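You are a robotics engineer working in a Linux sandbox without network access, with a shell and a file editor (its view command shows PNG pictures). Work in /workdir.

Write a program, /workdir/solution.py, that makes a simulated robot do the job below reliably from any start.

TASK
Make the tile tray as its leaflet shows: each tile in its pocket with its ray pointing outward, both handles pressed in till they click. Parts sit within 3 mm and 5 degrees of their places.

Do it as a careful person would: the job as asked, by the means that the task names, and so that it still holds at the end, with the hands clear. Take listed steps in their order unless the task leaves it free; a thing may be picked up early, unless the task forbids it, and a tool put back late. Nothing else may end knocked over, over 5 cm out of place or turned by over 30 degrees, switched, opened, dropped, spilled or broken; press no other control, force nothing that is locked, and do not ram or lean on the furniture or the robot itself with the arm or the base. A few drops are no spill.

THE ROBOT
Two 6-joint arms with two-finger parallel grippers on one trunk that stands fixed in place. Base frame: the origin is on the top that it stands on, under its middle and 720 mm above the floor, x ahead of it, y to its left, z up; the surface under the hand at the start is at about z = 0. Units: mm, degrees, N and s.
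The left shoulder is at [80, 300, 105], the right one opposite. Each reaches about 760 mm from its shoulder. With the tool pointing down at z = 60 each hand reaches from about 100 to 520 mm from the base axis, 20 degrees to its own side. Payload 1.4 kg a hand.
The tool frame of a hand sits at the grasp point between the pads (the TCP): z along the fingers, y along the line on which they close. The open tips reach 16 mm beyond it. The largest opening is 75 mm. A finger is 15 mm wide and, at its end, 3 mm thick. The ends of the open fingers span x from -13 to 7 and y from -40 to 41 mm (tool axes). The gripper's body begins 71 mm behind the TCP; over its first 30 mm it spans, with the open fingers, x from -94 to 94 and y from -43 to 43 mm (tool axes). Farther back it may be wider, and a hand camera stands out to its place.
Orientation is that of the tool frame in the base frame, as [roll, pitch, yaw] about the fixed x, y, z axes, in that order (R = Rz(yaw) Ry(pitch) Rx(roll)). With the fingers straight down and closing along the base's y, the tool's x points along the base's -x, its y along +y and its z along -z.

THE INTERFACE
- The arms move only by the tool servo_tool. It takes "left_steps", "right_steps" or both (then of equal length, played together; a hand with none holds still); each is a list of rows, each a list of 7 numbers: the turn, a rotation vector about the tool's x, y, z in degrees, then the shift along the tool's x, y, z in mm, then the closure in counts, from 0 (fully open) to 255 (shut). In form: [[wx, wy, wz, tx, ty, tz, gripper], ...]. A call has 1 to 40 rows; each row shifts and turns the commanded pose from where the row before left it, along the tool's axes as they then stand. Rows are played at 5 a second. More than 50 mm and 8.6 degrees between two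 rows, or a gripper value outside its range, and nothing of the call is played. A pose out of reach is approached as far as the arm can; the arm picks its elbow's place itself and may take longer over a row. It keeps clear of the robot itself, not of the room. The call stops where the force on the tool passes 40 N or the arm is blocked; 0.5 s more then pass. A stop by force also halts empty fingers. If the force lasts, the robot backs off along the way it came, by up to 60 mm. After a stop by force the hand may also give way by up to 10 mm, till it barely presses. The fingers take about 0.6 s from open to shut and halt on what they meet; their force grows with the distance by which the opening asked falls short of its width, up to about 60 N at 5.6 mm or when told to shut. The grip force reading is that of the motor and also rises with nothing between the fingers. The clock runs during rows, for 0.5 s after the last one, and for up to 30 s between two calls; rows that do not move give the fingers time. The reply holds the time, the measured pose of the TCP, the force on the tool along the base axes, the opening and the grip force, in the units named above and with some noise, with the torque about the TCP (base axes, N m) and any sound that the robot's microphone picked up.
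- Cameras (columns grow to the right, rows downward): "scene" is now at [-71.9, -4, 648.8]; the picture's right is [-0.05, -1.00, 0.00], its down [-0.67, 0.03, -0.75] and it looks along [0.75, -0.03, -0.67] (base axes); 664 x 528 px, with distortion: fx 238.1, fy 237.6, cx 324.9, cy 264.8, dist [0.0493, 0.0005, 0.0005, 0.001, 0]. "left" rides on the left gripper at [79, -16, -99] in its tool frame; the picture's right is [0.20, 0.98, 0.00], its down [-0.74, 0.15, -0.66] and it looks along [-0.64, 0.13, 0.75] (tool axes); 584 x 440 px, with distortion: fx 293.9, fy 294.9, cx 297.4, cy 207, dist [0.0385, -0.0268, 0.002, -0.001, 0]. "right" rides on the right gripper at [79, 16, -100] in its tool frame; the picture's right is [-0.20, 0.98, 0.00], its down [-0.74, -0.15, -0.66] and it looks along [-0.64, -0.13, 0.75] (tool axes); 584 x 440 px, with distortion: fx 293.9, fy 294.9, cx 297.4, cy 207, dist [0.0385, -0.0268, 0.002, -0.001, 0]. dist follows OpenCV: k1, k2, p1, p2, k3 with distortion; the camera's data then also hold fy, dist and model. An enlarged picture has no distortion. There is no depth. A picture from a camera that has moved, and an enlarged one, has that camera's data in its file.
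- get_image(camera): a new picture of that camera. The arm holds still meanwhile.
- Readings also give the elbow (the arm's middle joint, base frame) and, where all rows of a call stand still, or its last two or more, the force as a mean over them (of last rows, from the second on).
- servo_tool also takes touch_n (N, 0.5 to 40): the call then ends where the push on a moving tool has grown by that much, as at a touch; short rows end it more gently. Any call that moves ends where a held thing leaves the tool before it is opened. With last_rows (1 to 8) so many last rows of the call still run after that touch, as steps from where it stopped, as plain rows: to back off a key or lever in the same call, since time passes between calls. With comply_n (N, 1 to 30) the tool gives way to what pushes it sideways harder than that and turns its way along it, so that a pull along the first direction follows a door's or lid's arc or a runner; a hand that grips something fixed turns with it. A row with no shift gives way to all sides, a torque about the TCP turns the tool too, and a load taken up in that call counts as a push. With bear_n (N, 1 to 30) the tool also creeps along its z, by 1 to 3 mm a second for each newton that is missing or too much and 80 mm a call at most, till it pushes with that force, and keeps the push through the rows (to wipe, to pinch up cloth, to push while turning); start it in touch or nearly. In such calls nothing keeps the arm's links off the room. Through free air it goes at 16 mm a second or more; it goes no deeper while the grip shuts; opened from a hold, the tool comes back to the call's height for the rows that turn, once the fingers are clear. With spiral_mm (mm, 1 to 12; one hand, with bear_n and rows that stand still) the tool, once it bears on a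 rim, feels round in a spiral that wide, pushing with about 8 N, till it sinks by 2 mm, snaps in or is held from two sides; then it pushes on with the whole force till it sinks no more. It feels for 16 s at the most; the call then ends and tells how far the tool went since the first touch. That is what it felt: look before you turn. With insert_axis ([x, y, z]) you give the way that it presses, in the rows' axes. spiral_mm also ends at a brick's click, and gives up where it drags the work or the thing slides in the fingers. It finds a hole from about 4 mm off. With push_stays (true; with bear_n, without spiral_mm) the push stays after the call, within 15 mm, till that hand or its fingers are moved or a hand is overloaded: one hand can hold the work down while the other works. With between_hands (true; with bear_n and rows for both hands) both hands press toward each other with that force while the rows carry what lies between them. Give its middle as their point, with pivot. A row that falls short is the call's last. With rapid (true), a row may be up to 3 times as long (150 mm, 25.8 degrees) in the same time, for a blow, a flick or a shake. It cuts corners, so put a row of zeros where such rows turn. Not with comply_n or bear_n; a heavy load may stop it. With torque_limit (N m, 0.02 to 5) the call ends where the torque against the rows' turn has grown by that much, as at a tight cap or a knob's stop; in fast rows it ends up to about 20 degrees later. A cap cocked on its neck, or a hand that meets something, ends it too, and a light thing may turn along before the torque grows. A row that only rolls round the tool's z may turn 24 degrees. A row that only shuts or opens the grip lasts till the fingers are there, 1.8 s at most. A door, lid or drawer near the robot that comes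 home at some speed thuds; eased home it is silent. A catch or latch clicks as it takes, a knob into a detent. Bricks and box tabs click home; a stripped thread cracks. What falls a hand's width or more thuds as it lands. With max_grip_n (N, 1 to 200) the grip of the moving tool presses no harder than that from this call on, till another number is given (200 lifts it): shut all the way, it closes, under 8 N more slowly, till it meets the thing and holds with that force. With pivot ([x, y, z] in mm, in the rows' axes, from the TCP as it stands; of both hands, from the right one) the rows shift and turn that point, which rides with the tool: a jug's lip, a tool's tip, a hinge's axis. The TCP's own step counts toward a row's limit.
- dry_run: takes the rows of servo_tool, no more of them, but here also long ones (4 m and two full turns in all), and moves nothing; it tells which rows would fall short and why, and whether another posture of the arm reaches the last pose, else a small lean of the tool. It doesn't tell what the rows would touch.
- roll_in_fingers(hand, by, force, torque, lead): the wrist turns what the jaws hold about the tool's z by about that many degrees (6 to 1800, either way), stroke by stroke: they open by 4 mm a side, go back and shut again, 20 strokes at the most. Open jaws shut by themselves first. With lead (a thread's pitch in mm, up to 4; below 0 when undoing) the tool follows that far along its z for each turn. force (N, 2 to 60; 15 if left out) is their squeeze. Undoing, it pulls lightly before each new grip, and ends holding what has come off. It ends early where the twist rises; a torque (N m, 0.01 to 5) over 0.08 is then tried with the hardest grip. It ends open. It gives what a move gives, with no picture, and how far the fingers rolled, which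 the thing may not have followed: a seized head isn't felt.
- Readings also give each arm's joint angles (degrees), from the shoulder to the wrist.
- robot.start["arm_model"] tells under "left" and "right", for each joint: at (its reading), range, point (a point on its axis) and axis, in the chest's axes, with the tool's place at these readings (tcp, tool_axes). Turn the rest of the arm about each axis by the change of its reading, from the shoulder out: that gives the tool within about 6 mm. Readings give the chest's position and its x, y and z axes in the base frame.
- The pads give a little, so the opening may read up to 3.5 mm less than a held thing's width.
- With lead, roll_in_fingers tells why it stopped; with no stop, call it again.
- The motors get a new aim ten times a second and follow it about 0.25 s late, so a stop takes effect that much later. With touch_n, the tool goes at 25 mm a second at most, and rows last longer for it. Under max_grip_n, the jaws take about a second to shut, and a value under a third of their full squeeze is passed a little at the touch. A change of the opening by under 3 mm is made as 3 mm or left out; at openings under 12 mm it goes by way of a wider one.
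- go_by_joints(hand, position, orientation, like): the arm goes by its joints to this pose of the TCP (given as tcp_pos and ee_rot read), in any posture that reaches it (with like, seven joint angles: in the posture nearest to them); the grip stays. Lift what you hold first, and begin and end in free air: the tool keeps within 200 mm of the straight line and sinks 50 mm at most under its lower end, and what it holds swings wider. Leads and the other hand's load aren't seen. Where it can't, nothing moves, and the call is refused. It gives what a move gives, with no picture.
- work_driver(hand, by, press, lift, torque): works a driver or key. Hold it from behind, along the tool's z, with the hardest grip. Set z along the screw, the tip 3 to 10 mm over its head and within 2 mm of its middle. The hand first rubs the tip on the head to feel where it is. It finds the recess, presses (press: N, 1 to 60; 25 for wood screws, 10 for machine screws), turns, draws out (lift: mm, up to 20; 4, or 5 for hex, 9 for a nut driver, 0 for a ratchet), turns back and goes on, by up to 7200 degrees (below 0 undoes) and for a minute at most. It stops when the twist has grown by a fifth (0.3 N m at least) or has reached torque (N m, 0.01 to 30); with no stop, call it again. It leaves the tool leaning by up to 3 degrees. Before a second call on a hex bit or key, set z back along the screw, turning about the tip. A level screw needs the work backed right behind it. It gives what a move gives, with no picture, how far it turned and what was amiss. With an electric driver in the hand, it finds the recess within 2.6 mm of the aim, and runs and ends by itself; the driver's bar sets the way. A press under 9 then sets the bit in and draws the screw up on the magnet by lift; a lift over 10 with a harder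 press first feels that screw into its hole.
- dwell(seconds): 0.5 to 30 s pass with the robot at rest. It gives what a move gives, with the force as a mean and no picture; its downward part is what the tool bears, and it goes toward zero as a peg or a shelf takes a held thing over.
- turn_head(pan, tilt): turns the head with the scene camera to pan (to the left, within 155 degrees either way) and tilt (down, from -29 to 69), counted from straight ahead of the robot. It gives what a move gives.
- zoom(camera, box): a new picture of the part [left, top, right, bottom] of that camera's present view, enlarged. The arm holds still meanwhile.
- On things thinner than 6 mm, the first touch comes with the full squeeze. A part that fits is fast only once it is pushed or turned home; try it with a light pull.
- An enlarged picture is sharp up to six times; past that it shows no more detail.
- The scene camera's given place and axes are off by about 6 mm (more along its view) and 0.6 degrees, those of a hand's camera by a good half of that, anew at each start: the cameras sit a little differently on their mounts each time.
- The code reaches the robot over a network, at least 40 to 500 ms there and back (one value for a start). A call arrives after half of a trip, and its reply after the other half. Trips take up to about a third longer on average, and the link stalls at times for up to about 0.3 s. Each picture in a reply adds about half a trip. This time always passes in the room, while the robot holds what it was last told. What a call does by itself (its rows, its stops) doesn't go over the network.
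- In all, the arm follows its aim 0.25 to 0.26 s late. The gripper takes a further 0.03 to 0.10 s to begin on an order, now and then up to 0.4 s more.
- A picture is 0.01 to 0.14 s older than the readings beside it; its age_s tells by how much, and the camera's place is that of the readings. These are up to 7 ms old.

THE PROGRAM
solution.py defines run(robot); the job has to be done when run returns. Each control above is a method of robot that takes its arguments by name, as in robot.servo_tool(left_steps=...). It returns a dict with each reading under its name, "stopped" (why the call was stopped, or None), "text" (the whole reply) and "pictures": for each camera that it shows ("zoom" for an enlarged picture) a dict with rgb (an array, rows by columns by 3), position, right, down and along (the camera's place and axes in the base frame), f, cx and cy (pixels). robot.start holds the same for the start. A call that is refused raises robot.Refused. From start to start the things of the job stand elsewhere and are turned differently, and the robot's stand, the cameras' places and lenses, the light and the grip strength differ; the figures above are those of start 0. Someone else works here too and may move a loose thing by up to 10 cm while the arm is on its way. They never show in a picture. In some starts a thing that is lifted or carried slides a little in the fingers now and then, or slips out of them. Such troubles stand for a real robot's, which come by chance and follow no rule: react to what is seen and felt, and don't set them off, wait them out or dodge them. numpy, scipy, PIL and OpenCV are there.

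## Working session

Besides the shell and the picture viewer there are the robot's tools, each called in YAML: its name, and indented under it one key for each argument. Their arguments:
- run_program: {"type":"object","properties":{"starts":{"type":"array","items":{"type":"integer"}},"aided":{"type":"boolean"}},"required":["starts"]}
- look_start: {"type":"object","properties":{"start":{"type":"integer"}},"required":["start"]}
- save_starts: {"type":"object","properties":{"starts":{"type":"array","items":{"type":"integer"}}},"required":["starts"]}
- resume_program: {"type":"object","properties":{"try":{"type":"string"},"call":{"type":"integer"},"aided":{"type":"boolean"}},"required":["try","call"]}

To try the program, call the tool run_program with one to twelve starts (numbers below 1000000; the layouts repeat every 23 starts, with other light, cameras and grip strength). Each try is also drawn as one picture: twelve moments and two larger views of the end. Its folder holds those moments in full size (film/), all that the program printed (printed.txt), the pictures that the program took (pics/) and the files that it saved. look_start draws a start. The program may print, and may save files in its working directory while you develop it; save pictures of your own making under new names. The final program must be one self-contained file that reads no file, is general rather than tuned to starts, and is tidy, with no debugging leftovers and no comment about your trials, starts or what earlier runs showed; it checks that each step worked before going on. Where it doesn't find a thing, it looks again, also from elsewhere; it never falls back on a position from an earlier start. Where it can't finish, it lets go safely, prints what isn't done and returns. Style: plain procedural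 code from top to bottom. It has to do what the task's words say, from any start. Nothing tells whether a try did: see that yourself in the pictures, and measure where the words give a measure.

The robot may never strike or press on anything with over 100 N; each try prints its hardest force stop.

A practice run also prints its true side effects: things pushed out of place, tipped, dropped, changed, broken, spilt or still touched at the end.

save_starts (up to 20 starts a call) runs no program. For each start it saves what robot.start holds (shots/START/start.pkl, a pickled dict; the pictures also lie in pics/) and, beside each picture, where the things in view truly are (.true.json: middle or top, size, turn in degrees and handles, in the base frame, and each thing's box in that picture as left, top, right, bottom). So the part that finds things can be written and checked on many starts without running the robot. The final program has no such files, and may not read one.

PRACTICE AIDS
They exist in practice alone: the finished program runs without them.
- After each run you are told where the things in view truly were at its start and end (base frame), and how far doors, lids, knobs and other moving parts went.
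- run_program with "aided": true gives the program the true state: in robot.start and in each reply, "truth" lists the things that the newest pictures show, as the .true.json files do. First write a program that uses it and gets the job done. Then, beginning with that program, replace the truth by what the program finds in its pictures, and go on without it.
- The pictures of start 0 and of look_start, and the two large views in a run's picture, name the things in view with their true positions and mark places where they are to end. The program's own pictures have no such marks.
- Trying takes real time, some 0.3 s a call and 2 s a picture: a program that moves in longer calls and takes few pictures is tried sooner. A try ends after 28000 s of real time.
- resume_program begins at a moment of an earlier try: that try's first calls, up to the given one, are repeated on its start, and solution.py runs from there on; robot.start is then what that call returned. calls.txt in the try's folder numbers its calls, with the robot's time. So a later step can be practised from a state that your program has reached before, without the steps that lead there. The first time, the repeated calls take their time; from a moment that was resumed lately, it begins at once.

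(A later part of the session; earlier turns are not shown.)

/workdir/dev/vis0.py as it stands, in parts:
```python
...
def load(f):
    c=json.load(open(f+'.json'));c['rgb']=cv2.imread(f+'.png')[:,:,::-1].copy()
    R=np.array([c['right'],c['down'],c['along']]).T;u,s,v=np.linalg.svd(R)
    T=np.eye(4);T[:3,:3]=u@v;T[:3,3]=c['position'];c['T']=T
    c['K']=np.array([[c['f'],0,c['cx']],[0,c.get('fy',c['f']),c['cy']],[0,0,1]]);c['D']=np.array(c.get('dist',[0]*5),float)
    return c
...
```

```bash
cd /workdir; cat dev/p3_parts.py
```

```text
POCKETS = {'yellow': (0, 0), 'blue': (1, 0), 'orange': (-1, 0), 'green': (0, 1), 'pink': (0, -1),
           'teal': (1, 1), 'purple': (1, -1), 'white': (-1, 1), 'red': (-1, -1)}
BODY_COLOURS = {'yellow': (0.95, 0.44, 0.05), 'blue': (0.18, 0.39, 0.70), 'orange': (0.96, 0.48, 0.09),
                'green': (0.24, 0.56, 0.25), 'pink': (1.00, 0.58, 0.65), 'teal': (0.07, 0.52, 0.48),
                'purple': (0.47, 0.25, 0.57), 'white': (1.00, 0.96, 0.86), 'red': (0.82, 0.18, 0.14)}
PITCH = 53.0
TRAY_TOP = 24.0
TILE_PROUD = 5.4
BAR, BAR_ROUND, POST_X = (48, 6, 6), 2.6, 36
POST = ((-7, 3.8), (-26.5, 5.45), (-28.5, 2.9), (-33, 2.9))
RINGS = (3.5, 7.8, 11.0, 15.7, 19.2)
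RAYS = {1: [(-23, 24), (-14.0, 24), (-20.5, 12.7), (20.2, 0), (-20.5, -12.7), (-14.0, -24), (-23, -24)],
        2: [(-24, -10.0), (16.4, 16.4), (-10.0, -24), (-24, -24)]}


def kind_of(name):
    """0 for the middle tile, 1 for an edge tile, 2 for a corner tile."""
    return int(np.abs(POCKETS[name]).sum())


def ray_turn(name):
    """From a tile's own frame (its top face, lying as in the finished tray) to the frame of its pattern."""
    x, y = POCKETS[name]
    return turn(z=np.degrees(np.arctan2(y, x)) - 45 * (kind_of(name) == 2))


def circle(x, y, z, radius, count, channel, outward=True):
    strips = []
    for angle in np.arange(count) * 360 / count:
        Q = shift(x, y, z) @ turn(z=angle)
        ends = apply(Q, [(radius, -0.1, 0)]), apply(Q, [(radius, 0.1, 0)])
        strips += strip(*(ends if outward else ends[::-1]), 1, channel)
    return strips


def rail(quarter, section, start, end, count):
    """Outline along y of a cross-section given in x and z, turned by so many quarter turns."""
    return strip(*(apply(turn(z=90 * quarter), [(x, y, z) for x, z in section]) for y in (start, end)), count)


def tray_outline():
    strips = []
    for k in range(4):
        far, wide = (114, 91) if k % 2 else (91, 114)
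        strips += rail(k, [(far, 0), (far, -14)], 34 - wide, wide - 34, 24)
        for mid in (-PITCH, 0, PITCH):
            strips += rail(k, [(77.9, 0), (77.9, -4.6)], mid + 22, mid - 22, 7)
            strips += rail(k, [(28.2, -4.6), (28.2, -2), (26.5, -0.3)], mid - 22, mid + 22, 7)
            strips += rail(k, [(24.8, -4.6), (24.8, -2), (26.5, -0.3)], mid + 22, mid - 22, 7)
        strips += circle(36 * (-1) ** k, 98 * (-1) ** (k // 2), 0, 3.4, 12, 0)
    return outline(strips)


def tile_outline(kind):
    edge = [(23.3 + 0.7 * np.cos(a), z + 0.7 * np.sin(a) * s) for z, s in ((-0.7, 1), (-9.3, -1)) for a in (0, 0.5, 1, 1.57)]
    strips = [s for k in range(4) for s in rail(k, edge, -21, 21, 18) + rail(k, [(23.6, -0.3)], -21, 21, 12)]
    if kind == 0:
        for i, radius in enumerate(RINGS[1:]):
            strips += circle(0, 0, 0, radius, 14, 1, i % 2 == 0)
    else:
        for a, b in zip(RAYS[kind], RAYS[kind][1:]):
            a, b = np.r_[a, 0], np.r_[b, 0]
            if max(abs(a + b)) < 46.5:
                strips += strip([b + 0.1 * (a - b)], [a + 0.1 * (b - a)], int(norm(b - a) / 2.2), 1)
    return outline(strips)


def tile_pattern(kind):
    """A tile's face at 1 mm a pixel, x along the columns: +1 where it is yellow, -1 where it must not be."""
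    x, y = np.meshgrid(np.arange(-32.0, 33), np.arange(-32.0, 33))
    edge = np.maximum(abs(x), abs(y))
    if kind == 0:
        yellow = np.searchsorted(RINGS, np.hypot(x, y)) % 2
    else:
        yellow = cv2.fillPoly(np.zeros(x.shape, np.uint8), [np.int32((np.array(RAYS[kind]) + 32) * 16)], 1, shift=4)
    return np.where(edge <= 23, 2.0 * yellow - 1, -0.5 * (edge > 25) * (edge < 29)).astype(np.float32)


def finger_outline(gap):
    strips = []
    for side in (1, -1):
        for a, b, count in (((7, 5.8, -2), (7, 2.85, 14.5), 14), ((6.9, 2.1, 15.7), (6.9, 0.5, 15.7), 3),
                            ((5.5, 0, 16), (-2.6, 0, 16), 8), ((-5.4, 0, 14.5), (-16.5, 0, 2), 14)):
            strips += strip(*[[(x, side * (gap / 2 + y), z)] for x, y, z in (a, b)[::side]], count)
    return outline(strips)


def handle_outline():
    """The handle's frame lies in the middle of its bar, x along the bar and the pins towards -z."""
    angles = np.radians([90 * k + a for k in range(4) for a in (0, 30, 60, 90)])
    corners = np.repeat([(1, 1), (-1, 1), (-1, -1), (1, -1)], 4, 0)
    across, lengthwise = (corners * (np.array(half) - BAR_ROUND) + BAR_ROUND * np.c_[np.cos(angles), np.sin(angles)]
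                          for half in (BAR[1:], BAR[:2]))
    prisms = [([np.insert(across, 0, x, 1) for x in (-43, 43)], 22, 0)]
    prisms += [([np.insert(lengthwise, axis, d, 1) for d in (-3, 3)], 4, 0) for axis in (1, 2)]
    angles = np.arange(16) * np.pi / 8
    for x in (-POST_X, POST_X):
        rings = [np.c_[x + r * np.cos(angles), r * np.sin(angles), np.full(16, z)] for z, r in POST]
        prisms += [(rings[:2], 9, 1), (rings[2:], 3, 1)]
    return outline([s for (a, b), count, channel in prisms for s in strip(a, b, count, channel) + strip(b, a, count, channel)])


TRAY = tray_outline()
HANDLE = handle_outline()
TILES = [tile_outline(kind) for kind in range(3)]
PATTERNS = [tile_pattern(kind) for kind in range(3)]


def ramp(value, start, end):
    return np.clip((value - start) / (end - start), 0, 1)


def features(view, name):
    """Pictures derived from a view: in some a clear edge is a step of about one, others say from 0 to 1 what is there."""
    if name not in view:
        rgb = cv2.GaussianBlur(view['rgb'], (0, 0), 0.8)
        r, g, b = rgb.transpose(2, 0, 1)
        top = rgb.max(2) + 4
        level = cv2.GaussianBlur(top, (0, 0), 6) + 6
        brass = (g - b) / (r + g + 8) * 20
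        view[name] = {
            'dark': lambda: -(r + g) / level * 3.5,
            'black': lambda: -top / level * 10,
            'colour': lambda: rgb / level[..., None] * 9,
            'tint': lambda: np.dstack([(rgb - rgb.mean(2, keepdims=True)) * 16, rgb.mean(2) * 4]) / level[..., None],
            'yellow': lambda: np.maximum(np.minimum(r, g) - b, 0) / level * 8,
            'brass': lambda: brass,
            'is yellow': lambda: ramp((np.minimum(r, g) - b) / top, 0.45, 0.6),
            'is brass': lambda: ramp(brass, 4.0, 4.9) * ramp(g / (r + 1), 0.4, 0.46),
            'is wood': lambda: ramp(brass, 1.2, 1.9) * ramp(brass, 5.4, 4.6) * ramp(g / (r + 1), 0.95, 0.87),
            'is dark': lambda: ramp(top / np.median(top), 0.85, 0.7),
            'is white': lambda: ramp(top / np.median(top), 1.05, 1.25) * ramp(rgb.min(2) / top, 0.65, 0.75),
        }[name]()
    return view[name]


def plan_view(view, image, low, high, z, step):
    """An image as seen from above on the level z; x runs along the columns. Also tells what the view shows of it."""
    x, y = np.meshgrid(np.arange(low[0], high[0], step), np.arange(low[1], high[1], step))
    uv = project(view, np.dstack([x, y, np.full(x.shape, z)]))
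    return sample(image, uv), shown(view, uv)


def tile_guesses(view, kind, near, radius):
    """A flat pose and two leaning ones, with their scores, at which a tile's pattern matches the yellow near a point."""
    step, size = 1.5, 57
    low = np.array(near[:2]) - radius - step * (size // 2)
    yellow, seen = plan_view(view, features(view, 'is yellow'), low, 2 * np.array(near[:2]) - low + 1, near[2], step)
    yellow = cv2.GaussianBlur(np.where(seen, yellow, 0.25).astype(np.float32), (0, 0), 0.8)
    sight = near - view['pose'][:3, 3]
    flatten = np.c_[np.eye(2), -sight[:2] / sight[2]]
    leans = [np.eye(4)] + [turn(15 * np.cos(a), 15 * np.sin(a)) for a in np.arange(6) * np.pi / 3]
    guesses = []
    for lean in leans:
        turned = []
        for yaw in range(0, 360 if kind else 90, 10):
            R = lean @ turn(z=yaw)
            A = flatten @ R[:3, :2] / step
            T = cv2.warpAffine(PATTERNS[kind], np.c_[A, size // 2 - A @ [32, 32]], (size, size))
            T = np.where(T > 0, T / T[T > 0].sum(), -T / T[T < 0].sum())
            _, score, _, at = cv2.minMaxLoc(cv2.matchTemplate(yellow, T, cv2.TM_CCORR))
            turned.append((score, shift(*(low + step * (np.array(at) + size // 2)), near[2]) @ R))
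        guesses.append(max(turned, key=lambda g: g[0]))
    return guesses[:1] + sorted(guesses[1:], key=lambda g: -g[0])[:2]


def fit_tile(views, kind, pose, spread, boxes=(), reaches=(4, 3, 2, 1.5, 1, 0.7, 0.5)):
    """Fit a tile's pattern pose. Returns the name that its colour gives it, its pose and the quality of the match
    (2 at best), or None if the last of the views does not show such a tile there."""
    pairs, view = [(view, [features(view, 'tint'), features(view, 'yellow')]) for view in views], views[-1]
    pose, share = fit(pairs, TILES[kind], pose, reaches, spread, lambda _: boxes, (0.03, 0.3))
    y, x = np.nonzero(abs(cv2.blur(PATTERNS[kind], (3, 3))) > 0.95)
    points = apply(pose, np.c_[x - 32, y - 32, 0 * x])
    uv = project(view, points)[None]
    seen = shown(view, uv)[0] & ~blocked(view, points, boxes)
    rgb, ray = sample(view['rgb'], uv)[0][seen], PATTERNS[kind][y, x][seen] > 0
    if min(ray.sum(), (~ray).sum()) < 80 or share < 0.5:
        return None
    yellowness = (rgb[:, :2].min(1) - rgb[:, 2]) / (rgb.max(1) + 4)
    match = np.corrcoef(yellowness, ray)[0, 1]
    body = np.median(rgb[~ray], 0) / (np.median(rgb[ray, 0]) + 1)
    off, name = min((norm(body - BODY_COLOURS[name]), name) for name in POCKETS if kind_of(name) == kind)
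    if match > 0.55 and off < 0.33 and np.median(yellowness[ray]) > 0.45:
        return name, pose @ inv(ray_turn(name)), share + match


def find_tile(view, kind, near, radius, spread=(10, 10, 10, 10, 10, 10), boxes=()):
    """The best tile of a kind near a point, as fit_tile gives it."""
    guesses = [pose for score, pose in tile_guesses(view, kind, np.array(near, float), radius) if score > (0.35 if kind else 0.1)]
    found = [tile for tile in (fit_tile([view], kind, pose, spread, boxes) for pose in guesses) if tile]
    return max(found, key=lambda tile: tile[2], default=None)


def back_project(view, uv, z):
    """The point on the level z that a pixel shows."""
    ray = view['pose'][:3, :3] @ np.r_[(uv - view['c']) / view['f'], 1]
    return view['pose'][:3, 3] + ray * (z - view['pose'][2, 3]) / min(ray[2], -1e-3)


def corners(box):
    pose, half = box
    return apply(pose, np.array(np.meshgrid(*[(-1, 1)] * 3)).reshape(3, -1).T * half)


def cover(view, bodies):
    """A mask of the convex bodies, each given by its points."""
    mask = np.zeros(view['rgb'].shape[:2], np.uint8)
    for points in bodies:
        cv2.fillConvexPoly(mask, cv2.convexHull(np.int32(np.round(project(view, points)))), 1)
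    return mask


def spots(view, mask, smallest, largest):
    """Where the patches of a mask lie whose area, in square mm, is in this range; the largest comes first."""
    _, _, stats, middles = cv2.connectedComponentsWithStats(mask.astype(np.uint8))
    found = []
    for area, uv in zip(stats[1:, cv2.CC_STAT_AREA], middles[1:]):
        point = back_project(view, uv, 18)
        area = area * (norm(point - view['pose'][:3, 3]) / view['f'][0]) ** 2
        if smallest < area < largest:
            found.append((area, point))
    return [point for _, point in sorted(found, key=lambda f: -f[0])]


def fit_handle(views, pose, reaches, spread, boxes=()):
    """Fit a handle's pose. Returns it with the quality of the match, which is about 2 at best."""
    pose, share = fit([(view, [features(view, 'colour'), features(view, 'brass')]) for view in views], HANDLE, pose,
                      reaches, spread, lambda at: [(at, (46, 4.5, 4.5)), *boxes], (0.3, 0.3))
    return pose, share + handle_face(views, pose, boxes)


def handle_face(views, pose, boxes=()):
    """How well the views show brass at the posts and wood at the bar of a handle at this pose, from 0 to 1."""
    posts = apply(pose, [(x, 0, z) for x in (-POST_X, POST_X) for z in np.arange(-8, -27, -2)])
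    bar = apply(pose, [(x, 0, 0) for x in np.arange(-45, 46, 5)])
    brass, wood = [], []
    for view in views:
        for points, hiding, feature, found in ((posts, [(pose, BAR)], 'is brass', brass), (bar, [], 'is wood', wood)):
            uv = project(view, points)
            seen = shown(view, uv[None])[0] & ~blocked(view, points, [*hiding, *boxes])
            found += list(sample(features(view, feature), uv[None])[0][seen])
    return (np.mean(brass) if len(brass) > 2 else 0.7) * np.mean(wood) if len(wood) > 3 else 0.0


def handle_guesses(view, near, radius, boxes):
    """Poses of handles that put their posts on two brass patches near a point, those that match best first."""
    brass = (features(view, 'is brass') > 0.5) & (cover(view, map(corners, boxes)) + view['hidden'] == 0)
    posts = [point for point in spots(view, brass, 25, 420) if norm(point[:2] - near[:2]) < radius + 50]
    guesses = []
    for i, a in enumerate(posts):
        for b in posts[:i]:
            if 56 < norm(b - a) < 90:
                middle = shift(*(a + b) / 2) @ turn(z=np.degrees(np.arctan2(*(b - a)[1::-1])))
                poses = [middle @ turn(x=roll) @ shift(z=19) for roll in (0, 180, 65, 90, 115, -65, -90, -115)]
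                scored = sorted(((handle_face([view], pose), pose) for pose in poses), key=lambda g: -g[0])
                guesses += [guess for guess in scored[:6] if guess[0] > 0.3]
    return [pose for _, pose in sorted(guesses, key=lambda g: -g[0])]


def find_handles(views, guesses, boxes):
    """The distinct handles that fit the views from these guesses, as (quality, pose), the best first."""
    found = []
    for guess in guesses:
        pose, _ = fit_handle(views, guess, (5, 4, 3), (8, 8, 8, 12, 12, 12), boxes)
        pose, quality = fit_handle(views, pose, (2, 1.5, 1, 0.7), (6, 6, 6, 8, 8, 8), boxes)
        if quality > 1.15:
            found.append((quality, pose))
    return distinct(found)


def posts_middle(pose):
    return apply(pose, (0, 0, -19))


def distinct(handles):
    kept = []
    for quality, pose in sorted(handles, key=lambda h: -h[0]):
        if all(norm(posts_middle(pose) - posts_middle(other)) > 25 for _, other in kept):
            kept.append((quality, pose))
    return kept


def find_shape(views, feature, z, rectangles, yaws, avoid=None):
    """The pose on the level z at which rectangles (x, y, half x, half y, weight) best match a feature, and the score."""
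    step, low, high, size = 4, (-100, -850), (950, 900), 131
    total = count = 0
    for view in views:
        image, seen = plan_view(view, features(view, feature), low, high, z, step)
        total, count = total + (image - 0.5) * seen, count + seen
    plan = (total / np.maximum(count, 1)).astype(np.float32)
    if avoid is not None:
        cv2.fillConvexPoly(plan, cv2.convexHull(np.int32((corners(avoid)[:, :2] - low) / step)), -0.5)
    grid = np.dstack([*np.meshgrid(*[(np.arange(size) - size // 2) * step] * 2), np.zeros((size, size))])
    found = []
    for yaw in yaws:
        x, y, _ = apply(turn(z=-yaw), grid).transpose(2, 0, 1)
        pattern = np.zeros((size, size), np.float32)
        for cx, cy, dx, dy, weight in rectangles:
            pattern[(abs(x - cx) < dx) & (abs(y - cy) < dy)] = weight
        _, score, _, at = cv2.minMaxLoc(cv2.matchTemplate(plan, pattern / abs(pattern).sum() * 2, cv2.TM_CCORR))
        found.append((shift(*(low + step * (np.array(at) + size // 2)), z) @ turn(z=yaw), score))
    return max(found, key=lambda f: f[1])


def fit_tray(view, pose, boxes=(), lost=False):
    """The tray's pose and the share of its outline that matches; when it is lost, after a wide search."""
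    pair = view, [features(view, 'dark')]
    if not lost:
        return fit([pair], TRAY, pose, (3, 2, 1.5, 1, 0.7), (3, 3, 3, 0.6, 0.6, 0.6), lambda _: boxes)
    best = pose, 0.0
    for dz, yaw in [(dz, yaw) for yaw in (0, -3, 3) for dz in (0, -10, 10)]:
        guess = slide(*pair, TRAY, nudge(pose, np.array([0, 0, dz, 0, 0, yaw])), 24, boxes)
        best = max(best, fit([pair], TRAY, guess, (8, 6, 4, 3, 2, 1.5, 1, 1), boxes=lambda _: boxes), key=lambda f: f[1])
        if best[1] > 0.75:
            break
    return best
```

```bash
cd /workdir; cat dev/p4_arm.py dev/p5_survey.py dev/p6_move.py
```

```text
SIDES = {'left': 1, 'right': -1}
LOW, HIGH = np.array([-145, -88, 25, -88, -88, -118]), np.array([145, 118, 175, 88, 88, 118])
FRICTION = np.array([0.2, 0.38, 0.33, 0.22, 0.26, 0.23])
WIDEST = 74.9
FINGER = np.array([(16, -4.1, 2.6), (2, -17, 5.1), (-10, -29, 8.5), (-40, -66, 24), (-66, -94, 34)])
BODY = ((shift(-44, 0, -86), (51, 50, 16)), (shift(82, 0, -106), (20, 34, 20)), (shift(-44, 0, -190), (48, 48, 50)))

link = {}
arms = {}


def shoulder(hand):
    return np.array([60, 300 * SIDES[hand], 105.1])


def forward(hand, q):
    """The tool's pose at these joint angles: swing, shoulder, elbow, wrist pitch, wrist lean and roll."""
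    return (shift(*shoulder(hand)) @ turn(z=q[0]) @ shift(20) @ turn(y=q[1]) @ shift(z=264) @ turn(y=q[2] - 90)
            @ shift(245, 0, 60) @ turn(y=q[3] - 90) @ shift(z=-74) @ turn(x=q[4]) @ turn(z=q[5])
            @ shift(-44, 0, -166.3) @ turn(y=180))


def inverse(hand, T):
    """The joint angles for a tool pose. Beyond reach they are those of the stretched arm."""
    wrist = apply(T, (-44, 0, -166.3)) - shoulder(hand)
    swing = np.degrees(np.arctan2(wrist[1], wrist[0]))
    R = turn(z=-swing) @ T @ turn(y=180)
    pitch, lean, roll = np.arctan2(R[0, 2], R[2, 2]), -np.arcsin(np.clip(R[1, 2], -1, 1)), np.arctan2(R[1, 0], R[1, 1])
    out, up = np.hypot(*wrist[:2]) - 20 + 74 * np.sin(pitch), wrist[2] + 74 * np.cos(pitch)
    upper, fore = 264, np.hypot(245, 60)
    span = np.clip(np.hypot(out, up), 20, upper + fore - 0.01)
    raised = np.arctan2(out, up) - np.arccos((upper ** 2 + span ** 2 - fore ** 2) / (2 * upper * span))
    elbow = np.pi - np.arccos((upper ** 2 + fore ** 2 - span ** 2) / (2 * upper * fore)) + np.arctan2(60, 245)
    return np.r_[swing, np.degrees([raised, elbow, pitch - raised - elbow + np.pi, lean, roll])]


def pose_at(hand, q):
    """The tool's true pose at these joint readings, as far as the arm's errors are known."""
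    error = arms[hand]['error']
    return shift(*error[6:9]) @ forward(hand, q + error[:6])


def joints_for(hand, T):
    error = arms[hand]['error']
    return inverse(hand, shift(*-error[6:9]) @ T) - error[:6]


def margin(hand, T):
    """By how many degrees a tool pose is within the arm's range; nearness to its own foot counts as well."""
    q = joints_for(hand, T)
    tool_out, camera_out = norm(apply(T, [(0, 0, 0), (79, 0, -99)])[:, :2] - shoulder(hand)[:2], axis=1)
    return min((q - LOW).min(), (HIGH - q).min(), tool_out - 132, camera_out - 86)


def read_pose(hand):
    T = shift(*link['reply'][hand + '_tcp_pos'])
    T[:3, :3] = Rotation.from_euler('xyz', link['reply'][hand + '_ee_rot'], degrees=True).as_matrix()
    return T


def joints(hand):
    return inverse(hand, read_pose(hand))


def tool(hand):
    return pose_at(hand, joints(hand))


def finger_gap(hand):
    return link['reply'][hand + '_finger_gap']


def take_stock(hand):
    """Go on from the measured pose, as the robot does at the start and after a stop."""
    arms[hand].update(aim=read_pose(hand), goal=joints(hand), lead=np.zeros(6), bias=np.zeros(6))


def connect(robot):
    link.update(robot=robot, reply=robot.start)
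    for hand in SIDES:
        arms[hand] = dict(error=np.zeros(12), mount=np.eye(4), opening=WIDEST, holds=None,
                          camera=inv(read_pose(hand)) @ make_view(robot.start['pictures'][hand])['pose'])
        take_stock(hand)


def send(hand, steps, **options):
    """Play steps, each a move in the tool's frame. Returns whether they all were played."""
    closure = float(np.clip(255 * (1 - arms[hand]['opening'] / WIDEST), 0, 255))
    rows = [[*map(float, rotvec(step)), *map(float, step[:3, 3]), closure] for step in steps]
    for first in range(0, len(rows), 40):
        link['reply'] = link['robot'].servo_tool(**{hand + '_steps': rows[first:first + 40]}, **options)
        if link['reply']['stopped']:
            take_stock(hand)
            return False
    return True


def play(hand, path, learn=True, **options):
    """Run the arm along joint angles. Each joint is led by its friction and by the lag learnt from the moves before."""
    arm, steps = arms[hand], []
    for q in [*path, path[-1]]:
        arm['lead'] = np.where(abs(q - arm['goal']) > 0.02, FRICTION * np.sign(q - arm['goal']), arm['lead'])
        aim = forward(hand, q + arm['lead'] + arm['bias'])
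        steps.append(inv(arm['aim']) @ aim)
        arm.update(aim=aim, goal=q)
    done = send(hand, steps, **options)
    if done and learn:
        arm['bias'] = np.clip(arm['bias'] + 0.7 * (arm['goal'] - joints(hand)), -1.2, 1.2)
    return done


def set_grip(hand, opening, rows=1):
    arms[hand]['opening'] = opening
    send(hand, [np.eye(4)] * rows)


def leg(hand, start, end, pace):
    """Joint angles from one set to another, easing in and out, with the tool going about pace mm a row at most."""
    probes = [forward(hand, start + (end - start) * s) for s in (0, 0.25, 0.5, 0.75, 1)]
    gaps = np.array([gap_to(a, b) for a, b in zip(probes, probes[1:])])
    length = 4 * max(norm(gaps[:, :3], axis=1).max() / pace, norm(gaps[:, 3:], axis=1).max() / 6.5)
    speeds = np.ones(int(np.ceil(length)) + 1)
    speeds[[0, -1]] = 0.5
    return [start + (end - start) * s for s in np.cumsum(speeds) / speeds.sum()]


def straight(hand, start, end, pace):
    """Joint angles that take the tool along a straight line from one pose to another."""
    gap = gap_to(start, end)
    count = int(np.ceil(max(norm(gap[:3]) / pace, norm(gap[3:]) / 5, 1)))
    return [joints_for(hand, nudge(start, gap * s)) for s in np.arange(1, count + 1) / count]


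def glide(hand, *poses, pace=10, **options):
    """Move the tool in straight lines through poses."""
    poses = [pose_at(hand, arms[hand]['goal']), *poses]
    return play(hand, [q for a, b in zip(poses, poses[1:]) for q in straight(hand, a, b, pace)], **options)


def settle(hand, T, back, tolerance, tries=5):
    """Bring the tool to a pose within a tolerance (mm). As the joints stick on small steps, each try backs off by the
    given vector and comes in again the same way. Returns whether it got there."""
    q, behind = joints_for(hand, T), shift(*back) @ T
    run_up = joints_for(hand, behind) - q
    run_up = np.where(abs(run_up) < 0.6, 0.6 * np.where(abs(run_up) < 0.15, (1, -1, 1, 1, -1, 1), np.sign(run_up)), run_up)
    for _ in range(tries):
        path = straight(hand, pose_at(hand, arms[hand]['goal']), behind, 12)
        if not play(hand, path + [q + run_up, q + run_up * 0.6, q + run_up * 0.25, q]):
            return False
        off = gap_to(T, tool(hand))
        if norm(off[:2]) < tolerance and abs(off[2]) < 1.5 * tolerance and norm(off[3:]) < tolerance:
            return True
    return norm(off[:3]) < 3


def finger_rings(opening):
    """Cross-sections of both fingers in the tool's frame, from the tips back."""
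    return np.array([[[(x, side * (opening / 2 + y), z) for x, y in ((7, 0), (7, thick), (back, min(thick, 6)), (back, 0))]
                      for z, back, thick in FINGER] for side in (1, -1)])


def hand_points(opening):
    rings = finger_rings(opening)
    rings = np.concatenate([rings, (rings[:, :, :2] + rings[:, :, :1:-1]) / 2], 2)
    between = [rings[:, :-1] + (rings[:, 1:] - rings[:, :-1]) * s for s in (0, 0.33, 0.67)]
    return np.vstack([np.reshape(between, (-1, 3)), rings[:, -1].reshape(-1, 3), *map(corners, BODY)])


def look(hand, at=None, radius=0):
    """A view from a hand's camera; with a point given, enlarged to show that radius around it."""
    arm = arms[hand]
    if at is None:
        view = make_view(link['robot'].get_image(camera=hand)['pictures'][hand])
    else:
        lens = dict(make_view(link['robot'].start['pictures'][hand]), pose=tool(hand) @ arm['mount'] @ arm['camera'])
        size = np.array(lens['rgb'].shape[1::-1])
        half = np.clip(lens['f'][0] * radius / apply(inv(lens['pose']), at)[2], 40, size[1] / 2 - 1) * size / size[1]
        middle = np.clip(project(lens, at), half, size - half)
        box = [int(v) for v in (*(middle - half), *(middle + half))]
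        view = make_view(link['robot'].zoom(camera=hand, box=box)['pictures']['zoom'])
    view.update(hand=hand, joints=joints(hand), gap=finger_gap(hand), camera=inv(read_pose(hand)) @ view['pose'])
    return place_view(view)


def place_view(view):
    """Set a hand's view where the calibrated arm puts it, and mask the hand's own fingers."""
    hand = view['hand']
    view['pose'] = arms[hand]['mount'] @ view['camera']
    rings = finger_rings(view['gap'])
    mask = cover(view, [rings[side, i:i + 2].reshape(-1, 3) for side in (0, 1) for i in range(4)] + [corners(BODY[0])])
    view['hidden'] = cv2.dilate(mask, np.ones((int(view['f'][0] / 45),) * 2))
    view['pose'] = pose_at(hand, view['joints']) @ view['pose']
    return view


room = {}
parts = {}
HANDLES = ('first handle', 'second handle')
HEAD_TURNS = ((12, 54), (42, 47), (-28, 52))


def part_boxes(name, pose):
    if name in POCKETS:
        return [(pose @ shift(z=-5), (24, 24, 5))]
    return [(pose, BAR)] + [(pose @ shift(x, 0, -21), (5, 5, 15)) for x in (-POST_X, POST_X)]


def loose_boxes(skip=(), grow=0.0):
    return [(at, np.add(half, (grow, grow, 0))) for name, pose in parts.items() if name not in skip
            for at, half in part_boxes(name, pose)]


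def work_board():
    return room['tray'] @ shift(45, 98, -19), (155, 225, 5)


def obstacles(skip=()):
    """Boxes, as (pose, half size), for all that a hand could meet."""
    tray = room['tray']
    boxes = [(shift(z=-50), (2000, 2000, 50)), work_board(), (tray @ shift(z=-7), (91, 114, 7)),
             (tray @ shift(z=-9), (100, 123, 5)), (room['leaflet'] @ turn(y=20) @ shift(10, 0, 140), (10, 215, 145))]
    boxes += [(tray @ shift(160, y, -8.5), (11.5, 47.5, 5.5)) for y in (83, -57)]
    if 'parts board' in room:
        boxes.append((room['parts board'] @ shift(z=-5), (150, 150, 5)))
    return boxes + loose_boxes(skip)


def map_room(views):
    """Find the tray, the parts board and the leaflet. The tray, being level, also corrects the head camera's pose."""
    frame = [(0, 0, 103, 126, -1), (0, 0, 91, 114, 1), (0, 0, 78, 78, -0.5)]
    guess, _ = find_shape(views, 'is dark', TRAY_TOP, frame, range(-30, 31, 5))
    view = min(views, key=lambda view: norm(project(view, guess[:3, 3]) - view['c']))
    seen, share = fit_tray(view, guess, lost=True)
    if share < 0.5:
        raise RuntimeError('the tray was not found')
    room['tray'] = shift(*guess[:2, 3], TRAY_TOP) @ turn(z=rotvec(seen)[2])
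    room['head fix'] = inv(view['pose']) @ room['tray'] @ inv(seen) @ view['pose']
    for view in views:
        view['pose'] = view['pose'] @ room['head fix']
    board, score = find_shape(views, 'is wood', 10, [(0, 0, 170, 170, -1), (0, 0, 150, 150, 1), (0, 0, 130, 130, 0.2)],
                              range(-44, 46, 2), work_board())
    if score > 0.3:
        room['parts board'] = board
    room['leaflet'], _ = find_shape(views, 'is white', 0, [(0, 0, 24, 240, -1), (12, 0, 12, 210, 1)], range(-30, 31, 2))


def on_table(point):
    """Whether a point seen on the table is in front of the leaflet's picture and within the arms' range."""
    x, y, _ = apply(inv(room['leaflet']), point)
    return (x < 0 or abs(y) > 290) and 100 < point[0] < 680 and abs(point[1]) < 760


def find_parts(views):
    """Enter the tiles and handles that views of the whole table show."""
    tiles, handles = {}, []
    for view in views:
        boxes = []
        for point in filter(on_table, spots(view, features(view, 'is yellow') > 0.5, 120, 2600)):
            if not blocked(view, point[None] - (0, 0, 25), boxes)[0]:
                found = [tile for tile in (find_tile(view, kind, point, 18, (6, 6, 5, 8, 8, 10)) for kind in range(3)) if tile]
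                if found:
                    name, pose, quality = max(found, key=lambda tile: tile[2])
                    boxes.append((pose @ shift(z=-5), (25, 25, 6)))
                    tiles[name] = max(tiles.get(name, (0, None)), (quality, pose), key=lambda tile: tile[0])
        guesses = [pose for pose in handle_guesses(view, np.zeros(2), 1000, boxes) if on_table(pose[:3, 3])]
        handles += find_handles([view], guesses[:30], boxes)
    return tiles, distinct(handles)


def part_points(name):
    """Points on a part's surface, in its own frame."""
    if name in POCKETS:
        return np.array([(x, y, z) for x in (-23, -12, 0, 12, 23) for y in (-23, -12, 0, 12, 23) for z in (0, -10)
                         if 23 in (abs(x), abs(y))], float)
    around = np.array([(np.cos(a), np.sin(a)) for a in np.arange(8) * np.pi / 4])
    return np.vstack([np.c_[np.full(8, x), 6 * around] for x in np.linspace(-46, 46, 9)]
                     + [np.c_[x + r * around[:, 0], r * around[:, 1], np.full(8, z)]
                        for x in (-POST_X, POST_X) for z, r in ((-16, 4.5), (-27, 5.4), (-36, 1.5))])


def clearance(points, boxes, upright=1.0):
    """The least distance of points from boxes, below zero inside. Upright distance counts so many times."""
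    frames, halves = inv(np.array([pose for pose, _ in boxes])), np.array([half for _, half in boxes])
    beyond = abs(points @ frames[:, :3, :3].transpose(0, 2, 1) + frames[:, None, :3, 3]) - halves[:, None]
    beyond *= 1 + (upright - 1) * frames[:, None, :3, 2] ** 2
    return (norm(np.maximum(beyond, 0), axis=2) + np.minimum(beyond.max(2), 0)).min()


def swept_points(hand):
    """Points of a hand and of what it holds, in the tool's frame."""
    points = hand_points(max(finger_gap(hand), arms[hand]['opening']))
    if arms[hand]['holds']:
        name, in_hand = arms[hand]['holds']
        points = np.vstack([points, apply(in_hand, part_points(name))])
    return points


def lifted(hand, q, z):
    """Joint angles with the tool raised to a height, and drawn in where it would get out of reach."""
    T = pose_at(hand, q)
    rise, inward = max(z - T[2, 3], 0), shoulder(hand)[:2] - T[:2, 3]
    poses = [shift(*inward / norm(inward) * rise * share, rise) @ T for share in (0, 0.5, 1)]
    return joints_for(hand, next((pose for pose in poses if margin(hand, pose) > 1), T))


def travel(hand, T):
    """Take a hand to a pose by the lowest way that is clear."""
    start, end = arms[hand]['goal'], joints_for(hand, T)
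    held = arms[hand]['holds']
    points, boxes = swept_points(hand), obstacles(held[:1] if held else ())
    enough = min(14, *(clearance(apply(pose_at(hand, q), points), boxes) - 1 for q in (start, end)))
    ways = []
    for z in (0, 75, 95, 120, 150):
        stops = [start, lifted(hand, start, z), lifted(hand, end, z), end]
        legs = [(a, b) for a, b in zip(stops, stops[1:]) if abs(a - b).max() > 0.01]
        path = [q for a, b in legs for q in leg(hand, a, b, 28 if held else 38)] or [end]
        probes = [q for a, b in legs for q in leg(hand, a, b, 14)] or [end]
        ways.append((min(clearance(apply(pose_at(hand, q), points), boxes) for q in probes), path))
        if ways[-1][0] >= enough:
            break
    if not play(hand, max(ways, key=lambda way: way[0])[1]):
        glide(hand, pose_at(hand, lifted(hand, joints(hand), tool(hand)[2, 3] + 30)))
        return False
    return True


def resting(hand, out, swing):
    """A pose with the tool pointing down, so far out from the shoulder."""
    return shift(*shoulder(hand)[:2], 130) @ turn(z=swing) @ shift(out) @ turn(y=180)


def swing_to(hand, *poses):
    stops = [arms[hand]['goal'], *(joints_for(hand, T) for T in poses)]
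    play(hand, [q for a, b in zip(stops, stops[1:]) for q in leg(hand, a, b, 38)])


def park(hand):
    """Swing an arm, drawn in, out of the head camera's view."""
    swing = {'left': 115, 'right': -85}[hand]
    if not arms[hand].get('parked'):
        drawn_in = resting(hand, 210, arms[hand]['goal'][0])
        if 'tray' in room:
            travel(hand, drawn_in)
        swing_to(hand, drawn_in, resting(hand, 210, swing), resting(hand, 340 if hand == 'left' else 210, swing))
        arms[hand]['parked'] = True


def stand_by(hand):
    """Bring an arm in front of its shoulder, clear of the other arm's work."""
    if arms[hand].pop('parked', False):
        swing_to(hand, resting(hand, 210, arms[hand]['goal'][0]), resting(hand, 210, 0))
    elif tool(hand)[1, 3] * SIDES[hand] < 280 or tool(hand)[2, 3] < 70:
        travel(hand, resting(hand, 240, 5 * SIDES[hand]))


def other(hand):
    return 'left' if hand == 'right' else 'right'


def use(hand):
    """Give one arm the room in the middle."""
    if not arms[other(hand)].get('parked'):
        stand_by(other(hand))
    if arms[hand].get('parked'):
        stand_by(hand)


def vantage(hand, point, roll, distance, least_tilt=0):
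    """A clear pose in which the tool points at a point from about a distance, as upright as the arm allows, or None."""
    swing = np.degrees(np.arctan2(*(point - shoulder(hand))[1::-1]))
    points, boxes = swept_points(hand), obstacles()
    options = [(abs(tilt) + farther / 2 + abs(less) / 2, tilt, distance + farther, roll * (1 - less / 100))
               for tilt in range(-20, 61, 10) if tilt >= least_tilt or not least_tilt
               for farther in (0, 20, 50, 90, 140, 200) for less in (0, 30, 60)]
    for _, tilt, far, rolled in sorted(options):
        T = shift(*point) @ turn(z=swing) @ turn(y=-tilt) @ turn(z=rolled) @ turn(y=180) @ shift(z=-far)
        if margin(hand, T) > 5 and clearance(apply(T, points), boxes) > 22:
            return T


def head_views():
    """Enlarged views of the whole table, taken with both arms out of the way."""
    robot, views = link['robot'], []
    for hand in SIDES:
        park(hand)
    lens = robot.start['pictures']['scene']
    middle, half = np.array([lens['cx'], lens['cy']]), lens['f'] * np.array([0.36, 0.288])
    for pan, tilt in HEAD_TURNS:
        link['reply'] = robot.turn_head(pan=pan, tilt=tilt)
        box = [int(v) for v in (*(middle - half), *(middle + half))]
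        views.append(make_view(robot.zoom(camera='scene', box=box)['pictures']['zoom']))
        views[-1]['pose'] = views[-1]['pose'] @ room.get('head fix', np.eye(4))
    return views


def find_mount(hand, views):
    """Where a hand's camera sits, from enlarged views of the fingertips against different backgrounds."""
    view = dict(views[0], pose=np.mean([view['camera'] for view in views], 0), hidden=0 * views[0]['hidden'])
    pairs = [(dict(view, rgb=one['rgb'], pose=one['camera']), [features(one, 'black')]) for one in views]
    images, model = [np.mean([images[0] for _, images in pairs], 0)], finger_outline(views[0]['gap'])
    sight = -view['pose'][:3, 3] / norm(view['pose'][:3, 3])
    guesses = [slide(view, images, model, shift(*sight * depth), 9) for depth in (-8, -4, 0, 4, 8)]
    fingers, share = max((fit(pairs, model, guess, (2, 1.5, 1, 1, 0.6, 0.6), (4, 4, 4, 0.05, 0.05, 0.05)) for guess in guesses),
                         key=lambda found: found[1])
    arms[hand]['mount'] = arms[hand]['seat'] = shift(*-fingers[:3, 3])
    return share > 0.5


def learn_errors(hand, sightings):
    """Fit an arm's joint offsets, the shift of its foot and its camera's turn to (joint readings, true camera pose)."""
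    arm = arms[hand]

    def misfit(error):
        arm.update(error=error, mount=turn(*error[9:]) @ arm['seat'])
        gaps = [gap_to(pose_at(hand, view['joints']) @ arm['mount'] @ view['camera'] @ inv(true) @ room['tray'], room['tray'])
                for view, true in sightings]
        return np.r_[np.ravel(np.divide(gaps, (0.5, 0.5, 0.7, 0.2, 0.2, 0.15))), error / np.repeat((2, 8, 0.4), (6, 3, 3))]

    misfit(least_squares(misfit, arm['error'], loss='soft_l1', diff_step=None, max_nfev=20).x)


CALIBRATION = {'left': ((0, 0, 0, 110, 0), (40, -50, 70, 75, 0), (-30, 60, -70, 75, 0), (50, 60, 0, 70, 25),
                        (-20, -60, -85, 70, 0), (0, 20, 85, 90, 20)),
               'right': ((0, 0, 0, 150, 30), (20, -30, 55, 130, 30), (-20, -30, -55, 130, 30), (-30, -50, 0, 90, 20))}


def calibrate(hand):
    """Learn an arm's errors from views of its own fingertips and of the tray."""
    use(hand)
    tips, views, sightings = [], [], []
    for extra in (0, 40):
        for x, y, roll, distance, tilt in CALIBRATION[hand]:
            pose = vantage(hand, apply(room['tray'], (x, y, 0)), roll, distance + extra, tilt)
            if pose is not None and travel(hand, pose):
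                views.append(look(hand, room['tray'][:3, 3], 140))
                if len(tips) < 4 or extra:
                    tips.append(look(hand, apply(tool(hand), (2, 0, 10)), 45))
        mounted = find_mount(hand, tips)
        for view in views:
            seen, share = fit_tray(place_view(view), room['tray'], loose_boxes(grow=6), lost=True)
            if share > 0.55:
                sightings.append((view, room['tray'] @ inv(seen) @ view['pose']))
                learn_errors(hand, sightings)
        views = []
        if mounted and len(sightings) >= len(CALIBRATION[hand]) - 1:
            return
    if not sightings:
        raise RuntimeError(f'the {hand} hand did not find the tray')
```

```bash
cd /workdir; cat dev/tc.py dev/mont.py dev/data.py; ls runs; ls runs/006_start0 | head; nproc
```

```text
import time,pickle,sys
for f in ('p1_geo','p2_see','p3_parts'): exec(open(f'/workdir/dev/{f}.py').read())
from data import *
np.set_printoptions(precision=2,suppress=True,linewidth=200)
def draw(v,model,pose,boxes=(),im=None,col=(0,255,0)):
    if im is None: im=np.clip(v['rgb'],0,255).astype(np.uint8)[:,:,::-1].copy()
    p,uv,n,ch=silhouette(v,model,pose,boxes)
    for a in uv: cv2.circle(im,tuple((a*16).astype(int)),10,col,-1,cv2.LINE_AA,4)
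    return im
def yaw_of(T): return np.degrees(np.arctan2(T[1,0],T[0,0]))
def wrap(a,p=360): return (a+p/2)%p-p/2
def views(test):
    for r,e in pickle.load(open('/workdir/dev/views.pkl','rb')):
        if test(e):
            v=make_view(dict(e['pic'],rgb=cv2.imdecode(e['pic']['png'],1)));v['pose']=e.get('fix',np.eye(4))@v['pose'];yield r,e,v
#!/usr/bin/env python3
import sys,cv2,numpy as np,os
def mont(ims,cols,out='/workdir/pics/m.png',labels=None,scale=1):
    h=max(i.shape[0] for i in ims);w=max(i.shape[1] for i in ims)
    rows=(len(ims)+cols-1)//cols
    M=np.zeros((rows*h,cols*w,3),np.uint8)
    for k,i in enumerate(ims):
        y,x=k//cols*h,k%cols*w
        M[y:y+i.shape[0],x:x+i.shape[1]]=i
    if scale!=1:M=cv2.resize(M,None,fx=scale,fy=scale,interpolation=cv2.INTER_AREA)
    if labels:
        for k,l in enumerate(labels):
            y,x=int(k//cols*h*scale),int(k%cols*w*scale)
            cv2.putText(M,str(l),(x+3,y+14),0,.45,(0,0,0),3);cv2.putText(M,str(l),(x+3,y+14),0,.45,(0,255,255),1)
    cv2.imwrite(out,M)
if __name__=='__main__':
    cols=int(sys.argv[1]);scale=float(sys.argv[2]);fs=sys.argv[3:]
    mont([cv2.imread(f) for f in fs],cols,labels=[os.path.basename(f)[:-4] for f in fs],scale=scale)
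import pickle,numpy as np,cv2,glob
from mont import mont
def log(run):
    L=pickle.load(open(f'/workdir/runs/{run}/log.pkl','rb'))
    for e in L:
        if 'pic' in e: e['pic']['rgb']=cv2.imdecode(e['pic']['png'],1)
    return L
RUNS=['006_start%d'%s for s in (0,1,2,4,7,8)]
002_start0
003_start0
004_start0
005_start0
005_start4
005_start6
005_start7
006_start0
006_start1
006_start2
006_start4
006_start7
006_start8
007_start1
008_start1
008_start2
009_start3
009_start5
010_start3
011_start3
011_start5
calls.txt
film
film.png
log.pkl
pics
printed.txt
solution.py
2
```

View /workdir/start0/pics/000_scene.png

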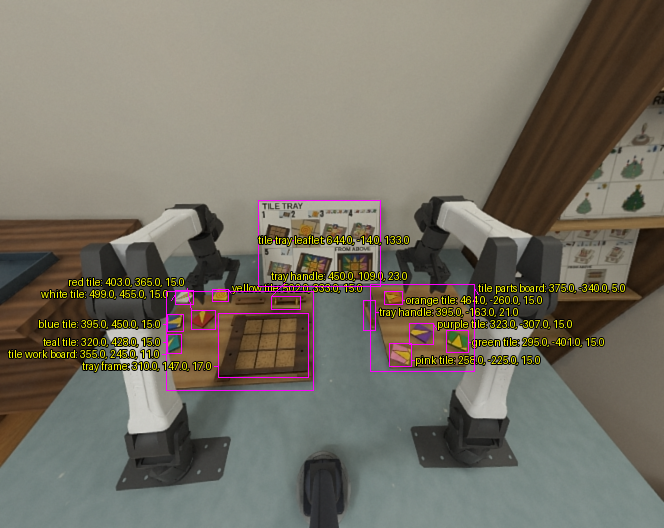

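```bash
cd /workdir; sed -n 1,200p dev/lib0.py | head -80; cat runs/011_start3/calls.txt | head -20; python3 - <<'E'
import pickle
s=pickle.load(open('/workdir/shots/0/start.pkl','rb'))
print(s.keys())
E
cat shots/0/pics/000_scene.true.json 2>/dev/null | head -60; ls shots/0 shots/0/pics
```

```text
import numpy as np, cv2, pickle, time
from scipy.spatial.transform import Rotation as Ro
np.set_printoptions(precision=2,suppress=True,linewidth=200)
def pose(p,R):
    T=np.eye(4);T[:3,:3]=R;T[:3,3]=p;return T
def rd(r,h): return pose(r[h+'_tcp_pos'],Ro.from_euler('xyz',r[h+'_ee_rot'],degrees=True).as_matrix())
def down(x,y,z,yaw=0,tilt=0): return pose([x,y,z],Ro.from_euler('yz',[180-tilt,yaw],degrees=True).as_matrix())
def rows(A,B,g,step=25,turn=6):
    w=Ro.from_matrix(A[:3,:3].T@B[:3,:3]).as_rotvec(degrees=True);d=B[:3,3]-A[:3,3]
    n=int(max(1,np.ceil(np.linalg.norm(d)/step),np.ceil(np.linalg.norm(w)/turn)))
    out=[];R=A[:3,:3]
    for i in range(n):
        out.append([*map(float,w/n),*map(float,R.T@d/n),g]);R=R@Ro.from_rotvec(w/n,degrees=True).as_matrix()
    return out
def diff(A,B): return np.r_[B[:3,3]-A[:3,3],Ro.from_matrix(B[:3,:3]@A[:3,:3].T).as_rotvec(degrees=True)]
1 1.7 s servo_tool
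2 3.4 s servo_tool
3 5.1 s servo_tool
4 6.9 s servo_tool
5 8.6 s servo_tool
6 10.3 s servo_tool
7 11.7 s servo_tool
8 12.8 s servo_tool
9 14.6 s servo_tool
10 16.3 s servo_tool
11 18.1 s servo_tool
12 19.8 s servo_tool
13 21.5 s servo_tool
14 22.9 s servo_tool
15 24.0 s servo_tool
16 26.6 s servo_tool
17 29.1 s servo_tool
18 31.7 s servo_tool
19 34.2 s servo_tool
20 36.8 s servo_tool
dict_keys(['stopped', 'text', 'time', 'left_tcp_pos', 'left_ee_rot', 'left_wrist_force', 'left_torque', 'left_finger_gap', 'left_grasp_force', 'left_joint angles', 'left_elbow', 'right_tcp_pos', 'right_ee_rot', 'right_wrist_force', 'right_torque', 'right_finger_gap', 'right_grasp_force', 'right_joint angles', 'right_elbow', 'chest position', 'chest axes', 'head pan, tilt', 'pictures', 'arm_model'])
{"time_s": 0.0, "things": [{"name": "teal tile", "centre": [320.0, 428.0, 15.0], "size": [48.0, 48.0, 10.0], "yaw": -151.0, "tilt": 0, "foot_top_z": [10.0, 20.0], "box": [167, 334, 181, 353]}, {"name": "blue tile", "centre": [395.0, 450.0, 15.0], "size": [48.0, 48.0, 10.0], "yaw": 15.0, "tilt": 0, "foot_top_z": [10.0, 20.0], "box": [167, 314, 183, 331]}, {"name": "purple tile", "centre": [323.0, -307.0, 15.0], "size": [48.0, 48.0, 10.0], "yaw": -133.0, "tilt": 0, "foot_top_z": [10.0, 20.0], "box": [409, 323, 433, 344]}, {"name": "green tile", "centre": [295.0, -401.0, 15.0], "size": [48.0, 48.0, 10.0], "yaw": 147.0, "tilt": 0, "foot_top_z": [10.0, 20.0], "box": [446, 330, 468, 352]}, {"name": "yellow tile", "centre": [502.0, 333.0, 15.0], "size": [48.0, 48.0, 10.0], "yaw": -9.0, "tilt": 0, "foot_top_z": [10.0, 20.0], "box": [212, 289, 228, 301]}, {"name": "pink tile", "centre": [258.0, -225.0, 15.0], "size": [48.0, 48.0, 10.0], "yaw": 65.0, "tilt": 0, "foot_top_z": [10.0, 20.0], "box": [389, 343,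 411, 366]}, {"name": "white tile", "centre": [499.0, 455.0, 15.0], "size": [48.0, 48.0, 10.0], "yaw": -101.0, "tilt": 0, "foot_top_z": [10.0, 20.0], "box": [175, 290, 193, 304]}, {"name": "orange tile", "centre": [464.0, -260.0, 15.0], "size": [48.0, 48.0, 10.0], "yaw": 5.0, "tilt": 0, "foot_top_z": [10.0, 20.0], "box": [384, 291, 402, 304]}, {"name": "red tile", "centre": [403.0, 365.0, 15.0], "size": [48.0, 48.0, 10.0], "yaw": -117.0, "tilt": 0, "foot_top_z": [10.0, 20.0], "box": [191, 310, 215, 329]}, {"name": "tray handle", "centre": [450.0, 109.0, 23.0], "size": [12.0, 96.0, 42.0], "yaw": 178.0, "tilt": 111, "foot_top_z": [10.0, 36.0], "box": [271, 296, 300, 309]}, {"name": "tray handle", "centre": [395.0, -163.0, 21.0], "size": [12.0, 96.0, 42.0], "yaw": 96.0, "tilt": 180, "foot_top_z": [0.0, 42.0], "box": [363, 300, 375, 330]}, {"name": "tile work board", "centre": [355.0, 245.0, 11.0], "size": [450.0, 310.0, 21.0], "yaw": -90.0, "tilt": 0, "foot_top_z": [0.0, 21.0], "box": [166, 291, 313, 390]}, {"name": "tile parts board", "centre": [375.0, -340.0, 5.0], "size": [300.0, 300.0, 10.0], "yaw": -90.0, "tilt": 0, "foot_top_z": [0.0, 10.0], "box": [370, 284, 474, 371]}, {"name": "tray frame", "centre": [310.0, 147.0, 17.0], "size": [228.0, 182.0, 14.0], "yaw": -90.0, "tilt": 0, "foot_top_z": [10.0, 24.0], "box": [218, 313, 308, 377]}, {"name": "tile tray leaflet", "centre": [644.0, -14.0, 133.0], "size": [420.0, 193.0, 265.0], "yaw": -91.0, "tilt": 0, "foot_top_z": [0.0, 265.0], "box": [258, 200, 380, 286]}]}shots/0:
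pics
start.pkl

shots/0/pics:
000_left.json
000_left.png
000_left.true.json
000_right.json
000_right.png
000_right.true.json
000_scene.json
000_scene.png
000_scene.true.json
```

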